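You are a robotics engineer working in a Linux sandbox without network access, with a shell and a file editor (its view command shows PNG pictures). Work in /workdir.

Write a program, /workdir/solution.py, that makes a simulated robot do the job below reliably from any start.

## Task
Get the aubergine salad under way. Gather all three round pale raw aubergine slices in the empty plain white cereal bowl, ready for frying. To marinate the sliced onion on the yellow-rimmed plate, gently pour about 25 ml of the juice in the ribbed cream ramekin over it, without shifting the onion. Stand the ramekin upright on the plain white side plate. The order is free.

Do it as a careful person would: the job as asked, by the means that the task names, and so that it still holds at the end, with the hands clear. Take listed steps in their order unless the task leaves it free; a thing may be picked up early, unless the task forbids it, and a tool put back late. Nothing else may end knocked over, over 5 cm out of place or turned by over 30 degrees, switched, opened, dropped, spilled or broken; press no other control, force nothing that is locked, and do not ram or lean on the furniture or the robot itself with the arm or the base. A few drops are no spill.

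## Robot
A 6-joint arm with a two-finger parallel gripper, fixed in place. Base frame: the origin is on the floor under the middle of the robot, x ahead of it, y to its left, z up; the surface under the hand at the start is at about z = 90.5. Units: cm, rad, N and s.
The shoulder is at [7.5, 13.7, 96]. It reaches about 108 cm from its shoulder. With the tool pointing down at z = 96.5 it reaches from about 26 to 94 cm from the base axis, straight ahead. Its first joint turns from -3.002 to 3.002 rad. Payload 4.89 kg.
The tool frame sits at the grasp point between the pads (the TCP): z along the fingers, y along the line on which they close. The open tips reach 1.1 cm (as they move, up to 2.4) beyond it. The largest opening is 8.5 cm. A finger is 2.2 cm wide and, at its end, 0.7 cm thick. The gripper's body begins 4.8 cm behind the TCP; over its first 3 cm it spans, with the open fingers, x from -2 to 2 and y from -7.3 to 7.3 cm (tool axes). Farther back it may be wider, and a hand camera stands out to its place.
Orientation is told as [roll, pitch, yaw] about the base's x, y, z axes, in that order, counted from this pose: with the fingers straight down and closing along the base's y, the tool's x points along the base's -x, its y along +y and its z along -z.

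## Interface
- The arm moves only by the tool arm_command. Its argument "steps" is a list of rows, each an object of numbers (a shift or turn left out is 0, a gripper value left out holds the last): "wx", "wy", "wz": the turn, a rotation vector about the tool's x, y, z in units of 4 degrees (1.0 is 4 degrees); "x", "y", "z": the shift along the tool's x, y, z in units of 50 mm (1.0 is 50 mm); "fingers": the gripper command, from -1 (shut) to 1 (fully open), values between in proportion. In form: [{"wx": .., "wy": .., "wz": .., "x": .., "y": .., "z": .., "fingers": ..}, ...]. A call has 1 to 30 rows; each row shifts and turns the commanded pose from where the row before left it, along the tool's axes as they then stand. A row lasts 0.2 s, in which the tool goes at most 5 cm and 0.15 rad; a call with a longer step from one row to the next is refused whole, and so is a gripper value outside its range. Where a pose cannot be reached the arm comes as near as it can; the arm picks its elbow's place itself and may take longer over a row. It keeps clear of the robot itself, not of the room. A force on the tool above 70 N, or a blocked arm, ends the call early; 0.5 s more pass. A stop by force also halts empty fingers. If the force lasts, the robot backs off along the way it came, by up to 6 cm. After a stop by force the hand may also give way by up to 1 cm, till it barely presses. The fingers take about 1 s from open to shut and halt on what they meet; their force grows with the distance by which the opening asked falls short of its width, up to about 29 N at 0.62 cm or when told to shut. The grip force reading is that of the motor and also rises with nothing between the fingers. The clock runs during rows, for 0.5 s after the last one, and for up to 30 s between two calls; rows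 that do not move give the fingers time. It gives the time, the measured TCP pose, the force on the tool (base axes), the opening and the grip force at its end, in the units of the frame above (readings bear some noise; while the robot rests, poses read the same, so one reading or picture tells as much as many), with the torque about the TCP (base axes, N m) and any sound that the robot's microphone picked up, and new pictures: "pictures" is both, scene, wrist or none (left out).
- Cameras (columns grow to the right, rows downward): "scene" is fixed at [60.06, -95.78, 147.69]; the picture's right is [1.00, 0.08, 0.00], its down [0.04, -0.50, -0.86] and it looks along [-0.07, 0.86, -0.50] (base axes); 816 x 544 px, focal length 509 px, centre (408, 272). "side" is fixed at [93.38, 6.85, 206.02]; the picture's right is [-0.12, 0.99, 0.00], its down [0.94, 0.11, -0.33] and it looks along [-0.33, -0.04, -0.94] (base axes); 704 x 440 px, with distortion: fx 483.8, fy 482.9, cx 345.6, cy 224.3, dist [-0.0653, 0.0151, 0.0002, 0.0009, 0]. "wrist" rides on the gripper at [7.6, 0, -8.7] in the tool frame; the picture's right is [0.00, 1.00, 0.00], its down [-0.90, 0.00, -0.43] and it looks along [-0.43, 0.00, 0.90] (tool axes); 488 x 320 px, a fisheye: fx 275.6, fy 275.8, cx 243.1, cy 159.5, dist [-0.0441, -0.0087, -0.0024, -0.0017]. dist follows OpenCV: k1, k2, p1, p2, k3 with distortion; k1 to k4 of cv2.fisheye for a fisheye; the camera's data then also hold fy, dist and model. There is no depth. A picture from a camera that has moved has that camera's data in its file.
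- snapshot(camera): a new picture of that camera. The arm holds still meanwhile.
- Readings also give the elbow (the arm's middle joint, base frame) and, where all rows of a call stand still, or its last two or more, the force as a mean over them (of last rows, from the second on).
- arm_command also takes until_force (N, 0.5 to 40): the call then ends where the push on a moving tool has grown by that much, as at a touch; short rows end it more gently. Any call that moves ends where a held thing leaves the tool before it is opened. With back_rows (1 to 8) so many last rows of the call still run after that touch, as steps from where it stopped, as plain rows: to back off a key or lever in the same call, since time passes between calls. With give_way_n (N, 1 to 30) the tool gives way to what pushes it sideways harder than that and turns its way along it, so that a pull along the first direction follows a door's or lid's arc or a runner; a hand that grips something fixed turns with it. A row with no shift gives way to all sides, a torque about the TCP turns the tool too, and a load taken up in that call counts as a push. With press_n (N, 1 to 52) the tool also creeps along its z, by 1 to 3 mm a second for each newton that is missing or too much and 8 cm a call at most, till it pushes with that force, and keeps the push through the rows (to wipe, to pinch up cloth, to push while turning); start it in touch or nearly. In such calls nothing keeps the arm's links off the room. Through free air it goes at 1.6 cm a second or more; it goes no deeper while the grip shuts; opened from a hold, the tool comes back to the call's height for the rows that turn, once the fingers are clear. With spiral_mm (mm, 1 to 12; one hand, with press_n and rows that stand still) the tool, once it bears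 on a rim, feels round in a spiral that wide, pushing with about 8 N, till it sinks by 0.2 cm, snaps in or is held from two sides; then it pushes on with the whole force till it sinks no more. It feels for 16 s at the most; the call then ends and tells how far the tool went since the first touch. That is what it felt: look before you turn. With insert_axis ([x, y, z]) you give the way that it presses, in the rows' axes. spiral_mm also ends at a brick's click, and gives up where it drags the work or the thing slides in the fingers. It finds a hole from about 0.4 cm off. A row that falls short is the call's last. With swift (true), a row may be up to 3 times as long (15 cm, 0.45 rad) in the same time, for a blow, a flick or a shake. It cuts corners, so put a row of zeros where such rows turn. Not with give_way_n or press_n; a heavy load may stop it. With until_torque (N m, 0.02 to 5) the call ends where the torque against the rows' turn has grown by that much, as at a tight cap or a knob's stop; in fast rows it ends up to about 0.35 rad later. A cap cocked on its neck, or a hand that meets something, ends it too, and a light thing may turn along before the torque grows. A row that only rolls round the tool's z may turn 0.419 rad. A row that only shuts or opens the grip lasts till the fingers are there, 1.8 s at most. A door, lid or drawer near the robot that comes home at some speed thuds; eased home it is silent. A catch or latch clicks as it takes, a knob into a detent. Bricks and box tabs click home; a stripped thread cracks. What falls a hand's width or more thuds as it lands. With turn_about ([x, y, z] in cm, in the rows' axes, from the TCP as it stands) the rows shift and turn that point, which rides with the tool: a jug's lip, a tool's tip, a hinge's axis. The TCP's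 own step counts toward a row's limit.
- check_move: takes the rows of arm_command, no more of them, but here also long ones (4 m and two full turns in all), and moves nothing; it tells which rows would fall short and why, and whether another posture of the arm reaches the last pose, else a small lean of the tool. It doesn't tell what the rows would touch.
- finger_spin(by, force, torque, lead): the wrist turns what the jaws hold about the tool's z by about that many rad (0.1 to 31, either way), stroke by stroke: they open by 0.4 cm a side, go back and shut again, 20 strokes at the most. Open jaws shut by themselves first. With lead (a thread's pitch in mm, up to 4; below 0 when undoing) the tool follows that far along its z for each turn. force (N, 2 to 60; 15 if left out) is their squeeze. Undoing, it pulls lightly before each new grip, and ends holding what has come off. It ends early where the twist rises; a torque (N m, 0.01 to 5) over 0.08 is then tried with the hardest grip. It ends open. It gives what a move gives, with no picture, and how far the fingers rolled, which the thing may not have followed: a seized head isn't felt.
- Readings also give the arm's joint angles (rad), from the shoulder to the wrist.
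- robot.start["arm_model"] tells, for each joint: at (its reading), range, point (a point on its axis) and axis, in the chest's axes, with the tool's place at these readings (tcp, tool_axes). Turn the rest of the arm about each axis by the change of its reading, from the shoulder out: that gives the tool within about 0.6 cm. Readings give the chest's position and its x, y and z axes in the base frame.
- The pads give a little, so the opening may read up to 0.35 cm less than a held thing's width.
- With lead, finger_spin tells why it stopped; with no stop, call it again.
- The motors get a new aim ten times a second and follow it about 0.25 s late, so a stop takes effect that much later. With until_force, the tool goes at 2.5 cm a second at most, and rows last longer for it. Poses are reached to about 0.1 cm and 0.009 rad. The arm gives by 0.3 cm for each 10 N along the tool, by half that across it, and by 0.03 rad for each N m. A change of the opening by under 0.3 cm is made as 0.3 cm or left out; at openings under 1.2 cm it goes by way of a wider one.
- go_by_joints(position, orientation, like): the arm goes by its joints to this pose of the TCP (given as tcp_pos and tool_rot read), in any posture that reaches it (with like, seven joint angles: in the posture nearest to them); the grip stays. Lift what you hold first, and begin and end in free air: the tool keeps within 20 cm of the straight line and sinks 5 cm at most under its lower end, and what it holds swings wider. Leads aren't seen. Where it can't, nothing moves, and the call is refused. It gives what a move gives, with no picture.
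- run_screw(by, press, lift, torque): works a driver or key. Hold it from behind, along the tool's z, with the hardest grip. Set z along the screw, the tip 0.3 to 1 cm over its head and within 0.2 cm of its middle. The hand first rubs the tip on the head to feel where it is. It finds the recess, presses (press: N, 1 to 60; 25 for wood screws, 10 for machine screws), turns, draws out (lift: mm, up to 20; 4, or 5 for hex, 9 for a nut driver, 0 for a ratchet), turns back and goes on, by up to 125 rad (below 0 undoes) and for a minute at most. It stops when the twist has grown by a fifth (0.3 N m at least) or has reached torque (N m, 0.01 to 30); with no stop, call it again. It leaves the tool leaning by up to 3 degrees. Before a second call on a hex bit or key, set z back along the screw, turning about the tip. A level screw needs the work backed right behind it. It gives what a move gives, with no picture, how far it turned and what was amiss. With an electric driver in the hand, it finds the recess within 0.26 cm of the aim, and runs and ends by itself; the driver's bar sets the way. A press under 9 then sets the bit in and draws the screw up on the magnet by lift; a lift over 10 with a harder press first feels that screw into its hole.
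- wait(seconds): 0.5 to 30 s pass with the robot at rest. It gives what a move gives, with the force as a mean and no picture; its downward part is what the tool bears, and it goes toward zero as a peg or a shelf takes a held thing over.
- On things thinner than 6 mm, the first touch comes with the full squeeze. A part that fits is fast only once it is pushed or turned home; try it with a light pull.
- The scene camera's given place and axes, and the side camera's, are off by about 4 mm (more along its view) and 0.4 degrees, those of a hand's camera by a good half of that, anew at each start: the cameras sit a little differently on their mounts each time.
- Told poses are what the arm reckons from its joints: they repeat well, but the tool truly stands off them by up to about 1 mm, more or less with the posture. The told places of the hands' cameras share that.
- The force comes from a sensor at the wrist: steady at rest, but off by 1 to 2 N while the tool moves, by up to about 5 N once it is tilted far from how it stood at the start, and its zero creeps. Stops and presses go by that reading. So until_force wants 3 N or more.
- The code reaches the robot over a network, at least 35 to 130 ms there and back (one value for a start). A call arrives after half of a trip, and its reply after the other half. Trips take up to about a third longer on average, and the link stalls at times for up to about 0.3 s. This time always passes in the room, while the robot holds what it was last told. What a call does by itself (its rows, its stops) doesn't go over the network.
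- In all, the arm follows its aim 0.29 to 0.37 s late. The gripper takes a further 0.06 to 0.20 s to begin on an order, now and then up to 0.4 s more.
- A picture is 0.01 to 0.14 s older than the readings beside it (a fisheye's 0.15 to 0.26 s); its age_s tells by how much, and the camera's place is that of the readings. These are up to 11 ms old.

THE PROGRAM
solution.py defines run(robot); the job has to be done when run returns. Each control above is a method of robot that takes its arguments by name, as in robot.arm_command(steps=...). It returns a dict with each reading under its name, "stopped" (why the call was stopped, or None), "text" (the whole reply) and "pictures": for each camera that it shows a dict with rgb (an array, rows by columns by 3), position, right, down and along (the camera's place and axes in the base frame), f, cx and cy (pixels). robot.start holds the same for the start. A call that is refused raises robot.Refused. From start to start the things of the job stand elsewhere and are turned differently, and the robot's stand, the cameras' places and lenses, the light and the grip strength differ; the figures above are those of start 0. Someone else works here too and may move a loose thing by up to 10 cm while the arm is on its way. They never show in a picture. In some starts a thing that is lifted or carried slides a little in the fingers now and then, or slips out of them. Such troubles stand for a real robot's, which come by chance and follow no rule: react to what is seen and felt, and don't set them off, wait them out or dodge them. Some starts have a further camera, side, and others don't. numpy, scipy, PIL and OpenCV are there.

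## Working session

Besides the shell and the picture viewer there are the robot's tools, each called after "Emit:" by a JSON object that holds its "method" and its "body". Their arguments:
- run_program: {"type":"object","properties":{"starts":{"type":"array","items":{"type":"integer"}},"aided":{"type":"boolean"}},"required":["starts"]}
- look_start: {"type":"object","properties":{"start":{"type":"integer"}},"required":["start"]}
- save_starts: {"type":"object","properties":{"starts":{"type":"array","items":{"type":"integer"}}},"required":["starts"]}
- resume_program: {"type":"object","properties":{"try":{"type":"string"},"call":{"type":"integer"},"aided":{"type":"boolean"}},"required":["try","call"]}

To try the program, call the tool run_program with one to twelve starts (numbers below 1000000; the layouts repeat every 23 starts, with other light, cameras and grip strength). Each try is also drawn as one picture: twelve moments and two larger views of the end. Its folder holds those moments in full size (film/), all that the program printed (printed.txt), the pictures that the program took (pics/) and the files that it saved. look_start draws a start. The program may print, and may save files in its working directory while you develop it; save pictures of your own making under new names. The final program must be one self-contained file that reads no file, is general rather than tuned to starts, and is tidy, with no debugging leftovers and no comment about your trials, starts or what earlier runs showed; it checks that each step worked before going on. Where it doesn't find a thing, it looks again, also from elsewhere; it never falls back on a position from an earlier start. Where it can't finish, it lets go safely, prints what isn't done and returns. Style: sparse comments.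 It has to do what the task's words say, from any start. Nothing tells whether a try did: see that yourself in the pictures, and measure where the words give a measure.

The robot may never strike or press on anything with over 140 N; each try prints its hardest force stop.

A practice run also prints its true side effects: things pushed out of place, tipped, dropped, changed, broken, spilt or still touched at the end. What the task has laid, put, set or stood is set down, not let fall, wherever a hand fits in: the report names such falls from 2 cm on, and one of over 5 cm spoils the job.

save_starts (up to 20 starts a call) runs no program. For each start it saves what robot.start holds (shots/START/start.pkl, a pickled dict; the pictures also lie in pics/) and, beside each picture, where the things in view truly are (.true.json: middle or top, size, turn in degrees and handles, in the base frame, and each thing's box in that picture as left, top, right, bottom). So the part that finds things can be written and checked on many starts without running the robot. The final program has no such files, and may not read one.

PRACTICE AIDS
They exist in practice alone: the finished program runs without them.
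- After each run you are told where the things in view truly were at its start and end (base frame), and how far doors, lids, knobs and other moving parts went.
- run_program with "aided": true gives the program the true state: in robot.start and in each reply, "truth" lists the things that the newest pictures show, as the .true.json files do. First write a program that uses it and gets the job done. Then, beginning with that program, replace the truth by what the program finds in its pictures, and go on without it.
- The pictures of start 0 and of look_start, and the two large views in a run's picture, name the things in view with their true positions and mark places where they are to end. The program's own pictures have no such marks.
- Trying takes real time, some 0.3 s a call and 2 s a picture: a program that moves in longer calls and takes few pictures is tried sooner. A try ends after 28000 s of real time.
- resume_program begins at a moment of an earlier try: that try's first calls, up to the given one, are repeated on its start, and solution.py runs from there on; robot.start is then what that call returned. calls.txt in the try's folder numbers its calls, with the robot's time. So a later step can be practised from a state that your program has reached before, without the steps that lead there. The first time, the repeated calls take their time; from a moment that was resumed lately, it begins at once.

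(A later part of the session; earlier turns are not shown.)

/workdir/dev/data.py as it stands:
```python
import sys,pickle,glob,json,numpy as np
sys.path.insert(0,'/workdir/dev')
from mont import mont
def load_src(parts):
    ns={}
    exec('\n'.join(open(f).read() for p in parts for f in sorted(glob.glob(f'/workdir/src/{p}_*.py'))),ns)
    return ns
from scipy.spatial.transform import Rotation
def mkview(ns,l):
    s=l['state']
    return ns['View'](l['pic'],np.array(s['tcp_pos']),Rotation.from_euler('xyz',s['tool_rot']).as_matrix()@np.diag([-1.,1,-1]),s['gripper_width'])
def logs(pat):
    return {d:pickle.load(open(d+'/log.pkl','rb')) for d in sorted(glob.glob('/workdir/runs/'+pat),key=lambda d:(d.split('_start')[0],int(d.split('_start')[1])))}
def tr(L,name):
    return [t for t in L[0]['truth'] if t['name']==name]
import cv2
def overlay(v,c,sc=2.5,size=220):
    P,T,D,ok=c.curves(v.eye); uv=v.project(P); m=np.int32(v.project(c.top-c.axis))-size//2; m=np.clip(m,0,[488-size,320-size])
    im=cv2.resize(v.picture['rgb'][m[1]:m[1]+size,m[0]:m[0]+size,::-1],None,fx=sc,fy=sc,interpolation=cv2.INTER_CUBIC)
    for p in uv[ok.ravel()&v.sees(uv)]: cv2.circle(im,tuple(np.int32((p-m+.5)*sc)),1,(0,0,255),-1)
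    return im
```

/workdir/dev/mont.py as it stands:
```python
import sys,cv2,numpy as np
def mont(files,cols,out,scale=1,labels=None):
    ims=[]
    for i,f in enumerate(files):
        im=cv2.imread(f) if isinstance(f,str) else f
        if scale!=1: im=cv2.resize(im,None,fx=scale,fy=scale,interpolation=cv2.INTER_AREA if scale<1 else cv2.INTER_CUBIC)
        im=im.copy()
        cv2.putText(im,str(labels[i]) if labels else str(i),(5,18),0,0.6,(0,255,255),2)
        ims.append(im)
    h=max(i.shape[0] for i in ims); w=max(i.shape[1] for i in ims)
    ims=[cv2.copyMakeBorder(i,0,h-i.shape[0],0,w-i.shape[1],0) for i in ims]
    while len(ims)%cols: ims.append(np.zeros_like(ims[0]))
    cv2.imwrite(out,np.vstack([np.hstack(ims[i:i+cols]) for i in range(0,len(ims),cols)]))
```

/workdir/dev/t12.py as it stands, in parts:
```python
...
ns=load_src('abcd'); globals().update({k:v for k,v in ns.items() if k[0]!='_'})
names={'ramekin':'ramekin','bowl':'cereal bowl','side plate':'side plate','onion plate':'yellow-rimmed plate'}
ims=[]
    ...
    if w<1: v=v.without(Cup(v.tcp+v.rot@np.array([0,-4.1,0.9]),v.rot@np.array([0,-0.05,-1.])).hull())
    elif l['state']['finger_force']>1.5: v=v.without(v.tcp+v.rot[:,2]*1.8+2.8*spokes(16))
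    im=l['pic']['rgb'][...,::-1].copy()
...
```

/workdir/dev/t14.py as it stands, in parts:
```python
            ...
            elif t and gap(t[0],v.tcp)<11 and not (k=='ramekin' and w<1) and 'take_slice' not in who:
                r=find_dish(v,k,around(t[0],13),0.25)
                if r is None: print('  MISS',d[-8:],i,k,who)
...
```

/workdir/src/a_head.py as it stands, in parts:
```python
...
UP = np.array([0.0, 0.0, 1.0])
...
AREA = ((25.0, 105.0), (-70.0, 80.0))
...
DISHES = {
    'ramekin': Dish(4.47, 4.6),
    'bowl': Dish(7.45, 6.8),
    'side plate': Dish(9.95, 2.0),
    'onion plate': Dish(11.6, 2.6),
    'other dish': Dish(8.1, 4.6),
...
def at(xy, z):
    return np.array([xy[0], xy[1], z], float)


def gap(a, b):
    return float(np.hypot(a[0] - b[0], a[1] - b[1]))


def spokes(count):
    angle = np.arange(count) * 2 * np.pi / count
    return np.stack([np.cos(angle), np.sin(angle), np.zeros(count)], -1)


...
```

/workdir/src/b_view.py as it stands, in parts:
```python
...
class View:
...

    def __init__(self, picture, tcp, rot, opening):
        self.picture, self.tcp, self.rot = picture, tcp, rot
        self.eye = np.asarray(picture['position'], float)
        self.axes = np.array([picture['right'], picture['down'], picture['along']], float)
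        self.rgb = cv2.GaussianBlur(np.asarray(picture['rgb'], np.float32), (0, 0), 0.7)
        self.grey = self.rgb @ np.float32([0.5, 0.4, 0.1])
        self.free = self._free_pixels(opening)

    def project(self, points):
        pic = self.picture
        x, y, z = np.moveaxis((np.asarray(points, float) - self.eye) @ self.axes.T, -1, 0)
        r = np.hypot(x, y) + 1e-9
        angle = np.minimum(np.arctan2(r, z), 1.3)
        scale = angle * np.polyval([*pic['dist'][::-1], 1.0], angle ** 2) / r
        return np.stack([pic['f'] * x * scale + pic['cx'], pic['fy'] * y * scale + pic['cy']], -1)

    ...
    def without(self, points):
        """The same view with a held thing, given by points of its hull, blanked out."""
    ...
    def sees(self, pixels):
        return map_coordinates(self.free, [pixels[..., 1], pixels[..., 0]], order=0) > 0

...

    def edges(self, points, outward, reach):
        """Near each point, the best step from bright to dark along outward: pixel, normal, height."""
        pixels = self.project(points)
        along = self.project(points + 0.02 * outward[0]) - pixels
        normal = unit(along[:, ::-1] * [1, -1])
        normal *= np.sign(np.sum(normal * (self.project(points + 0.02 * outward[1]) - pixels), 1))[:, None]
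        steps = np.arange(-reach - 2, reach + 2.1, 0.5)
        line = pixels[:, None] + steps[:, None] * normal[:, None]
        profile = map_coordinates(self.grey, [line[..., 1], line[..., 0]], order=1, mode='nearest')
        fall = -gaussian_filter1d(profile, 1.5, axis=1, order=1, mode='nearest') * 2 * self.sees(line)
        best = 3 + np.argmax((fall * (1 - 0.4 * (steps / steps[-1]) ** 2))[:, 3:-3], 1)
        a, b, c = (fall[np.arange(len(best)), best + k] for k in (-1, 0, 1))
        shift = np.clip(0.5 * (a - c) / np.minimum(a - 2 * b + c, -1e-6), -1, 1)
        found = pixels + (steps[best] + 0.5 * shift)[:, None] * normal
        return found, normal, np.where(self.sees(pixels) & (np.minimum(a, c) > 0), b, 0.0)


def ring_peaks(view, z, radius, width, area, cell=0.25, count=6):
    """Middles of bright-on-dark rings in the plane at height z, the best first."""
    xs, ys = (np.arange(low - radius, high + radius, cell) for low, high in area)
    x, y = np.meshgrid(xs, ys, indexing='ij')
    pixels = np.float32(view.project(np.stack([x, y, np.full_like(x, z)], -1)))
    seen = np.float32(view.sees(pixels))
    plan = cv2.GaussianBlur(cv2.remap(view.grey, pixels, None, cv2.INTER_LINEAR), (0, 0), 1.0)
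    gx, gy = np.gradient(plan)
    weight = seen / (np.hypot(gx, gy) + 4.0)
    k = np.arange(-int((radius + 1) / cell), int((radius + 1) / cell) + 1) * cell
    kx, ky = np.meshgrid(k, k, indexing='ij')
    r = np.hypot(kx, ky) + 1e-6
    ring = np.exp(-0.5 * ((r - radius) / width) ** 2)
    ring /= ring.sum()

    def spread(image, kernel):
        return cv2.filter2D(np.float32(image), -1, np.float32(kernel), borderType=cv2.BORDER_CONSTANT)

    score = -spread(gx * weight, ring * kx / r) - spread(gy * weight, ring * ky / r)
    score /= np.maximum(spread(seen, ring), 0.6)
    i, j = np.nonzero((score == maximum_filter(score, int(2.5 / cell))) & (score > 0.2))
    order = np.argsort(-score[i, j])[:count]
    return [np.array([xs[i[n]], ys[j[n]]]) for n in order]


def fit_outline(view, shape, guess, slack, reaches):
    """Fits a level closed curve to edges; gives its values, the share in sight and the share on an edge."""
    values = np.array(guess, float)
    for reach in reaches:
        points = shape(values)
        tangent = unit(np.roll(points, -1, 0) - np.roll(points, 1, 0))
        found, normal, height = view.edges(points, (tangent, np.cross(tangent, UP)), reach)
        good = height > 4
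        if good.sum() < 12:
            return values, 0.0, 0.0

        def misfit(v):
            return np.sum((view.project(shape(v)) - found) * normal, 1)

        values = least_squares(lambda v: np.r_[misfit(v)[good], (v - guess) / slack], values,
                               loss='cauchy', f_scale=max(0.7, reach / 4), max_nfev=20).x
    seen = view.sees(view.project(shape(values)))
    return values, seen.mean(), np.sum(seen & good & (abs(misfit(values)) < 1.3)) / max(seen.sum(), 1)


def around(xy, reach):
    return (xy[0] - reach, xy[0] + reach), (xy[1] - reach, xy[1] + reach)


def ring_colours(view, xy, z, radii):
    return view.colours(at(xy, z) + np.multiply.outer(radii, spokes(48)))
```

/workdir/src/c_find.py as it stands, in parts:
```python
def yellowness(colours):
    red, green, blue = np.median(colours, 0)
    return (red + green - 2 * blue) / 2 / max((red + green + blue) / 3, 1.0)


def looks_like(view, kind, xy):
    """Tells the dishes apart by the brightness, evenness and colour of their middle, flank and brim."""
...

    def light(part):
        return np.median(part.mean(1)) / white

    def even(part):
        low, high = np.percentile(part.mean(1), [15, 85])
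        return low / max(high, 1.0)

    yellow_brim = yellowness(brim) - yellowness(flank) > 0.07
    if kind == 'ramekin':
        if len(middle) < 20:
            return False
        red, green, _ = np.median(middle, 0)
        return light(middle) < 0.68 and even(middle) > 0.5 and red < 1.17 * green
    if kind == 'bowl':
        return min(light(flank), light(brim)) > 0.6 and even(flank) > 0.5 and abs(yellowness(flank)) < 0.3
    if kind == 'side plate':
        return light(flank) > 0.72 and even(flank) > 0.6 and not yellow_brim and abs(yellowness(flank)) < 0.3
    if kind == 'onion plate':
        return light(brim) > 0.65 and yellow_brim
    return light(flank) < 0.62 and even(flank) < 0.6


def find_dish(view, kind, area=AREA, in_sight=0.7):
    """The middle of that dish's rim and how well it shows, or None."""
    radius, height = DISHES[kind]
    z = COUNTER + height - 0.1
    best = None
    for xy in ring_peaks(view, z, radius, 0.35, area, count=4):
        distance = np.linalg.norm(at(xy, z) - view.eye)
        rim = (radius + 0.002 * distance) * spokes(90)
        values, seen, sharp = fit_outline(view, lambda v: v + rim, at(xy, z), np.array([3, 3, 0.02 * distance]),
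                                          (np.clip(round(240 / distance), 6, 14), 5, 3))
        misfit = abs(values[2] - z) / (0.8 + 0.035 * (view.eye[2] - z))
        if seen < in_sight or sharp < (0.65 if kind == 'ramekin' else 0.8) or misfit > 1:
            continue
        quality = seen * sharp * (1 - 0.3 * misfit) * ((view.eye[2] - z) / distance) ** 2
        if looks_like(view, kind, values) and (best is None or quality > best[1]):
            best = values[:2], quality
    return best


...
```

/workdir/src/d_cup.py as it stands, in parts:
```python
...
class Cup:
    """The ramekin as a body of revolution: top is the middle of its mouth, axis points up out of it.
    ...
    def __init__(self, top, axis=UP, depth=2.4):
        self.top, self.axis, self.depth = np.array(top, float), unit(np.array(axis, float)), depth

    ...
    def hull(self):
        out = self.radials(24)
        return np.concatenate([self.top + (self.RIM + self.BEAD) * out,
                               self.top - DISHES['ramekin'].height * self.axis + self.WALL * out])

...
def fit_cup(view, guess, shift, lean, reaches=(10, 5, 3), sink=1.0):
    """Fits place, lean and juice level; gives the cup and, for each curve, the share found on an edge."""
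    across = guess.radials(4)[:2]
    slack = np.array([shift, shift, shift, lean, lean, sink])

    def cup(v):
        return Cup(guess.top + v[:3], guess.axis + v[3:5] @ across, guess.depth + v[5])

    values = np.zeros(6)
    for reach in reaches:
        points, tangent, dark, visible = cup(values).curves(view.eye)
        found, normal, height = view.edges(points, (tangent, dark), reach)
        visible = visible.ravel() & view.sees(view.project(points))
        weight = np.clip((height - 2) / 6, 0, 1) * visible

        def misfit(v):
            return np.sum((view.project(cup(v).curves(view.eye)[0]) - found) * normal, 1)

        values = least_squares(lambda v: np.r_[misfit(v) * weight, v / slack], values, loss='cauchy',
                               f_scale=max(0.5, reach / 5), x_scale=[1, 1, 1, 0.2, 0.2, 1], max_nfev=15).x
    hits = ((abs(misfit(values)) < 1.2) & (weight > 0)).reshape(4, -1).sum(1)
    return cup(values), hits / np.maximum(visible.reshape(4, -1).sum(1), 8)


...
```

View /workdir/dev/a.png

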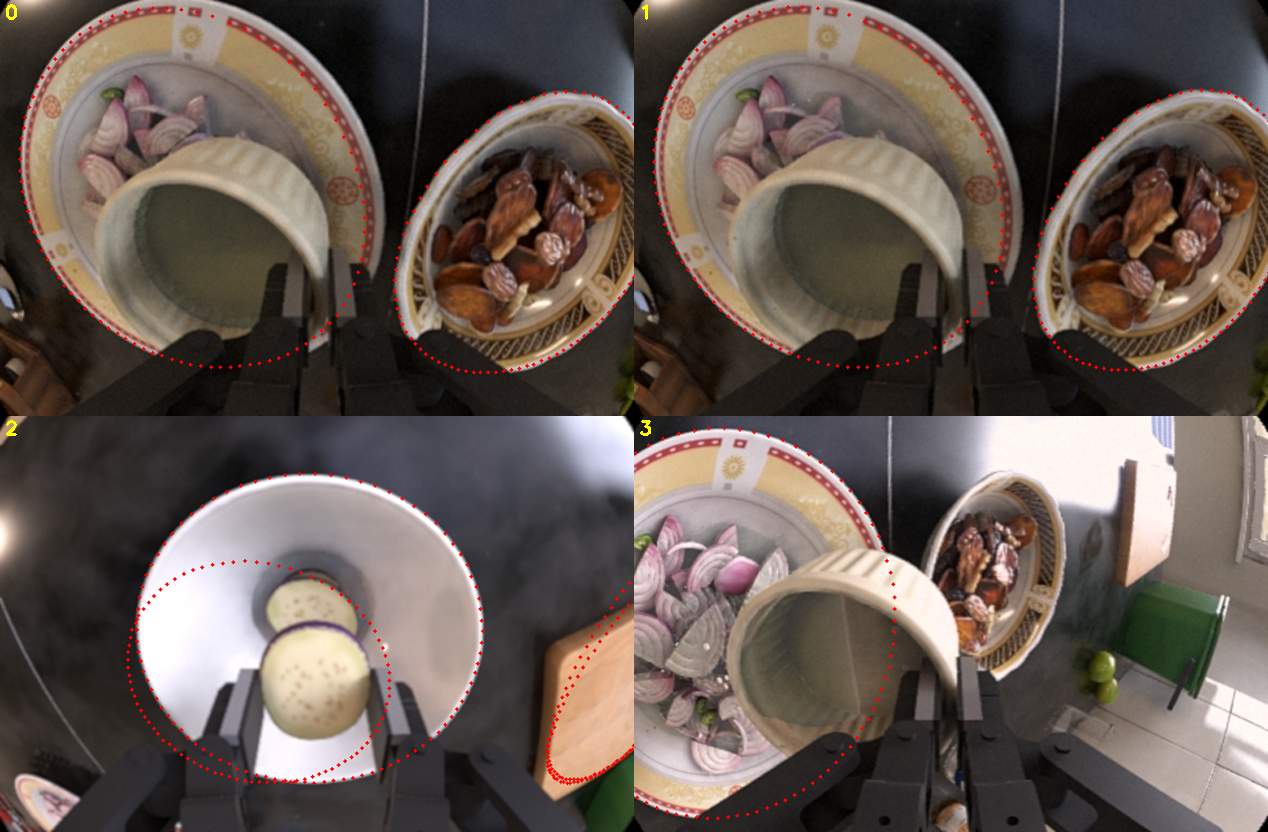

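```bash
cd /workdir; python3 - <<'E'
s=open('src/b_view.py').read()
s=s.replace('''    def __init__(self, picture, tcp, rot, opening):
        self.picture, self.tcp, self.rot = picture, tcp, rot
        self.eye = np.asarray(picture['position'], float)
''','''    def __init__(self, picture, tcp, rot, opening, eye_error=0.0):
        self.picture, self.tcp, self.rot = picture, tcp, rot
        self.eye = np.asarray(picture['position'], float) + eye_error * rot[:, 2]
''')
s=s.replace('''        self.free = self._free''','''        self.log_grey = 70 * np.log(self.grey + 20)
        self.free = self._free''')
s=s.replace("def edges(self, points, outward, reach):","def edges(self, image, points, outward, reach):")
s=s.replace("profile = map_coordinates(self.grey, [line","profile = map_coordinates(image, [line")
s=s.replace("cv2.remap(view.grey, pixels, None","cv2.remap(view.log_grey, pixels, None")
s=s.replace('''        found, normal, height = view.edges(points, (tangent, np.cross(tangent, UP)), reach)''','''        image = view.grey if reach == reaches[-1] else view.log_grey
        found, normal, height = view.edges(image, points, (tangent, np.cross(tangent, UP)), reach)''')
open('src/b_view.py','w').write(s)
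s=open('src/d_cup.py').read()
s=s.replace("view.edges(points, (tangent, dark), reach)","view.edges(view.grey, points, (tangent, dark), reach)")
open('src/d_cup.py','w').write(s)
s=open('src/c_find.py').read()
s=s.replace('''def find_dish(view, kind, area=AREA, in_sight=0.7):
    """The middle of that dish's rim and how well it shows, or None."""
    radius, height = DISHES[kind]
''','''def find_dish(view, kind, near=None):
    """The middle of that dish's rim and how well it shows, or None; near is where it was seen last."""
    radius, height = DISHES[kind]
    area, in_sight = (AREA, 0.7) if near is None else (around(near, 12), 0.2)
''')
s=s.replace('''        if looks_like(view, kind, values) and (best is None or quality > best[1]):''','''        stayed = near is not None and gap(values, near) < 2.5
        if (stayed or looks_like(view, kind, values)) and (best is None or quality > best[1]):''')
s=s.replace("return min(light(flank), light(brim)) > 0.6 and even(flank) > 0.5 and","return min(light(flank), light(brim)) > 0.55 and even(flank) > 0.45 and")
open('src/c_find.py','w').write(s)
s=open('dev/t14.py').read()
s=s.replace("find_dish(v,k,around(t[0],13),0.25)","find_dish(v,k,t[0]+[3,4])")
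open('dev/t14.py','w').write(s)
E
cd dev; (python3 t14.py '006_*' > o6.txt &  python3 t14.py '007_*' > o7.txt; wait); cat o6.txt o7.txt; python3 - <<'E'
import json,glob
o={}
for s in range(23):
    for f in glob.glob(f'/workdir/shots/{s}/pics/*.true.json'):
        for t in json.load(open(f))['things']:
            if t['name']=='yellow-rimmed plate': o[s]=t['centre'][:2]
print(o)
E
```

```text
ramekin [(40, array([0.45, 1.1 , 1.76])), (24, array([0.24, 0.37, 0.38]))]
bowl [(21, array([0.37, 0.5 , 0.59])), (7, array([0.21, 0.3 , 0.37]))]
side plate [(32, array([0.42, 0.56, 0.83])), (5, array([0.32, 0.38, 0.42]))]
onion plate [(18, array([0.31, 0.54, 0.54])), (12, array([0.35, 0.47, 0.62]))]
slice [(128, array([0.38, 0.75, 1.64]))]
  MISS 7_start0 56 ramekin with_ramekin>stand_on_plate>look>look
  FALSE 7_start1 0 bowl (array([75.34, 19.14]), np.float64(0.23677769718283234)) [array([62. , 41.8])]
  MISS 7_start1 32 ramekin with_ramekin>stand_on_plate>look>look
  MISS 7_start2 30 ramekin with_ramekin>stand_on_plate>look>look
  MISS 7_start3 36 ramekin with_ramekin>stand_on_plate>look>look
  MISS 7_start5 34 ramekin with_ramekin>stand_on_plate>look>look
  MISS 7_start8 30 onion plate with_ramekin>pour_portion>pour>hover>look>look
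  MISS 7_start8 45 onion plate with_ramekin>pour_portion>pour>hover>look>look
  MISS 7_start8 51 ramekin with_ramekin>stand_on_plate>look>look
ramekin [(38, array([0.32, 1.18, 1.47])), (13, array([0.19, 0.33, 0.37]))]
bowl [(17, array([0.31, 0.45, 0.48])), (36, array([0.21, 0.31, 0.33]))]
side plate [(23, array([0.28, 0.46, 0.66])), (12, array([0.19, 0.36, 0.39]))]
onion plate [(9, array([0.3 , 0.55, 0.57])), (40, array([0.25, 0.34, 0.39]))]
slice [(121, array([0.27, 0.53, 0.83])), (57, array([0.17, 0.42, 0.5 ]))]
{0: [82.8, 2.8], 1: [77.8, 2.8], 2: [82.8, 2.8], 3: [77.8, 2.8], 4: [82.8, 2.8], 5: [82.8, 2.8], 6: [82.8, -2.2], 7: [77.8, 7.8], 8: [82.8, 2.8], 9: [77.8, 7.8], 10: [77.8, -2.2], 11: [77.8, 2.8], 12: [87.8, -2.2], 13: [87.8, 2.8], 14: [82.8, 2.8], 15: [82.8, -2.2], 16: [77.8, 7.8], 17: [87.8, 2.8], 18: [87.8, -2.2], 19: [77.8, 7.8], 20: [77.8, 2.8], 21: [82.8, 2.8], 22: [77.8, -2.2]}
```

```bash
cd /workdir/dev; cat > t15.py <<'E'
from data import *
np.set_printoptions(linewidth=200,precision=2,suppress=True)
ns=load_src('abcd'); globals().update({k:v for k,v in ns.items() if k[0]!='_'})
F={}
for pat in sys.argv[1:]:
  for d,L in logs(pat).items():
    pl=[t['centre'] for l in L for t in l['truth'] if t['name']=='yellow-rimmed plate'][0]
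    for i,l in enumerate(L):
        v=mkview(ns,l); w=l['state']['gripper_width']; T=l['truth']
        if w<1: v=v.without(Cup(v.tcp+v.rot@np.array([0,-4.1,0.9]),v.rot@np.array([0,-0.05,-1.])).hull())
        elif l['state']['finger_force']>1.5: v=v.without(v.tcp+v.rot[:,2]*1.8+2.8*spokes(16))
        C=[('bowl',np.array(t['centre'][:2])) for t in T if t['name']=='cereal bowl']
        o=np.array(pl[:2])+[0,19.5]; C.append(('other',v.eye[:2]+(o-v.eye[:2])*(v.eye[2]-96.5)/(v.eye[2]-95.3)))
        for k,xy in C:
            if v.sees(v.project(at(xy,97.2)+7.45*spokes(60))).mean()<0.55: continue
            middle, flank, brim, rim = (ring_colours(v, xy, 97.3, np.linspace(a, b, 5) * 7.45) for a, b in ((0, 0.45), (0.5, 0.7), (0.78, 0.88), (0.92, 0.96)))
            if min(len(flank),len(brim),len(rim))<20: continue
            white = max(np.percentile(part.mean(1), 85) for part in (flank, brim, rim))
            lo,hi=np.percentile(flank.mean(1),[15,85])
            both=np.r_[flank,brim]; red=(both[:,0]-both[:,2])/(both.mean(1)+20)
            F.setdefault((k,bool(v.eye[2]<116)),[]).append([np.median(flank.mean(1))/white,np.median(brim.mean(1))/white,lo/hi,yellowness(flank),np.subtract(*np.percentile(red,[80,20]))])
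for k,f in F.items(): print(k,len(f)); print(np.percentile(np.array(f),[0,3,50,97,100],axis=0).T)
E
python3 t15.py '006_*' '007_*'
```

```text
('bowl', False) 75
[[ 0.65  0.66  0.83  0.94  0.98]
 [ 0.68  0.69  0.85  0.97  0.98]
 [ 0.6   0.62  0.81  0.91  0.91]
 [-0.12 -0.11  0.05  0.13  0.14]
 [ 0.03  0.05  0.13  0.24  0.24]]
('other', False) 56
[[0.36 0.38 0.46 0.66 0.8 ]
 [0.39 0.4  0.53 0.79 0.8 ]
 [0.26 0.32 0.47 0.56 0.57]
 [0.23 0.31 0.45 0.58 0.61]
 [0.22 0.23 0.31 0.45 0.47]]
('bowl', True) 43
[[ 0.67  0.67  0.75  0.9   0.97]
 [ 0.72  0.73  0.79  0.98  0.99]
 [ 0.51  0.56  0.67  0.78  0.81]
 [-0.13 -0.12  0.03  0.12  0.13]
 [ 0.04  0.05  0.14  0.25  0.27]]
('other', True) 39
[[0.34 0.35 0.41 0.55 0.58]
 [0.39 0.51 0.59 0.67 0.68]
 [0.27 0.31 0.45 0.5  0.51]
 [0.27 0.27 0.41 0.54 0.55]
 [0.27 0.28 0.39 0.51 0.53]]
```

```bash
cd /workdir; python3 - <<'E'
s=open('src/c_find.py').read()
s=s.replace('''        stayed = near is not None and gap(values, near) < 2.5
        if (stayed or looks_like(view, kind, values)) and (best is None or quality > best[1]):''','''        if looks_like(view, kind, values) and (best is None or quality > best[1]):''')
s=s.replace('''    yellow_brim = yellowness(brim) - yellowness(flank) > 0.07
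''','''    yellow_brim = yellowness(brim) - yellowness(flank) > 0.07
    plain = light(flank) + even(flank) - abs(yellowness(flank))
''')
s=s.replace("return min(light(flank), light(brim)) > 0.55 and even(flank) > 0.45 and abs(yellowness(flank)) < 0.3","return plain > 1.0 and light(brim) > 0.55 and abs(yellowness(flank)) < 0.3")
s=s.replace("    return light(flank) < 0.62 and even(flank) < 0.6\n","    return plain < 0.9\n")
s=s.replace("np.clip(round(240 / distance), 6, 14), 5, 3)","np.clip(round(300 / distance), 6, 18), 5, 3)")
open('src/c_find.py','w').write(s)
s=open('dev/t15.py').read()
s=s.replace("np.subtract(*np.percentile(red,[80,20]))","np.median(flank.mean(1))/white+lo/hi-abs(yellowness(flank))")
open('dev/t15.py','w').write(s)
E
cd dev; (python3 t14.py '006_*' > o6.txt; python3 t15.py '006_*' '007_*' | grep -B5 -A0 "\]\]" | grep "(\|\]\]" >> o6.txt) &  python3 t14.py '007_*' > o7.txt; wait; cat o6.txt o7.txt
```

```text
ramekin [(40, array([0.45, 1.1 , 1.76])), (24, array([0.24, 0.37, 0.38]))]
bowl [(21, array([0.37, 0.5 , 0.59])), (7, array([0.21, 0.3 , 0.37]))]
side plate [(32, array([0.42, 0.56, 0.83])), (5, array([0.32, 0.38, 0.42]))]
onion plate [(18, array([0.31, 0.54, 0.54])), (12, array([0.35, 0.47, 0.62]))]
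slice [(128, array([0.38, 0.75, 1.64]))]
('bowl', False) 75
 [ 1.21  1.25  1.58  1.74  1.77]]
('other', False) 56
 [0.16 0.2  0.46 0.83 0.99]]
('bowl', True) 43
 [ 1.15  1.16  1.37  1.58  1.71]]
('other', True) 39
 [0.27 0.3  0.44 0.6  0.63]]
  MISS 7_start0 56 ramekin with_ramekin>stand_on_plate>look>look
  MISS 7_start1 32 ramekin with_ramekin>stand_on_plate>look>look
  MISS 7_start2 30 ramekin with_ramekin>stand_on_plate>look>look
  MISS 7_start3 36 ramekin with_ramekin>stand_on_plate>look>look
  MISS 7_start5 34 ramekin with_ramekin>stand_on_plate>look>look
  MISS 7_start8 51 ramekin with_ramekin>stand_on_plate>look>look
ramekin [(38, array([0.32, 1.18, 1.47])), (13, array([0.19, 0.33, 0.37]))]
bowl [(17, array([0.31, 0.45, 0.48])), (36, array([0.21, 0.31, 0.33]))]
side plate [(23, array([0.28, 0.46, 0.66])), (12, array([0.19, 0.36, 0.39]))]
onion plate [(9, array([0.3 , 0.55, 0.57])), (42, array([0.24, 0.34, 0.39]))]
slice [(121, array([0.27, 0.53, 0.83])), (57, array([0.17, 0.42, 0.5 ]))]
```

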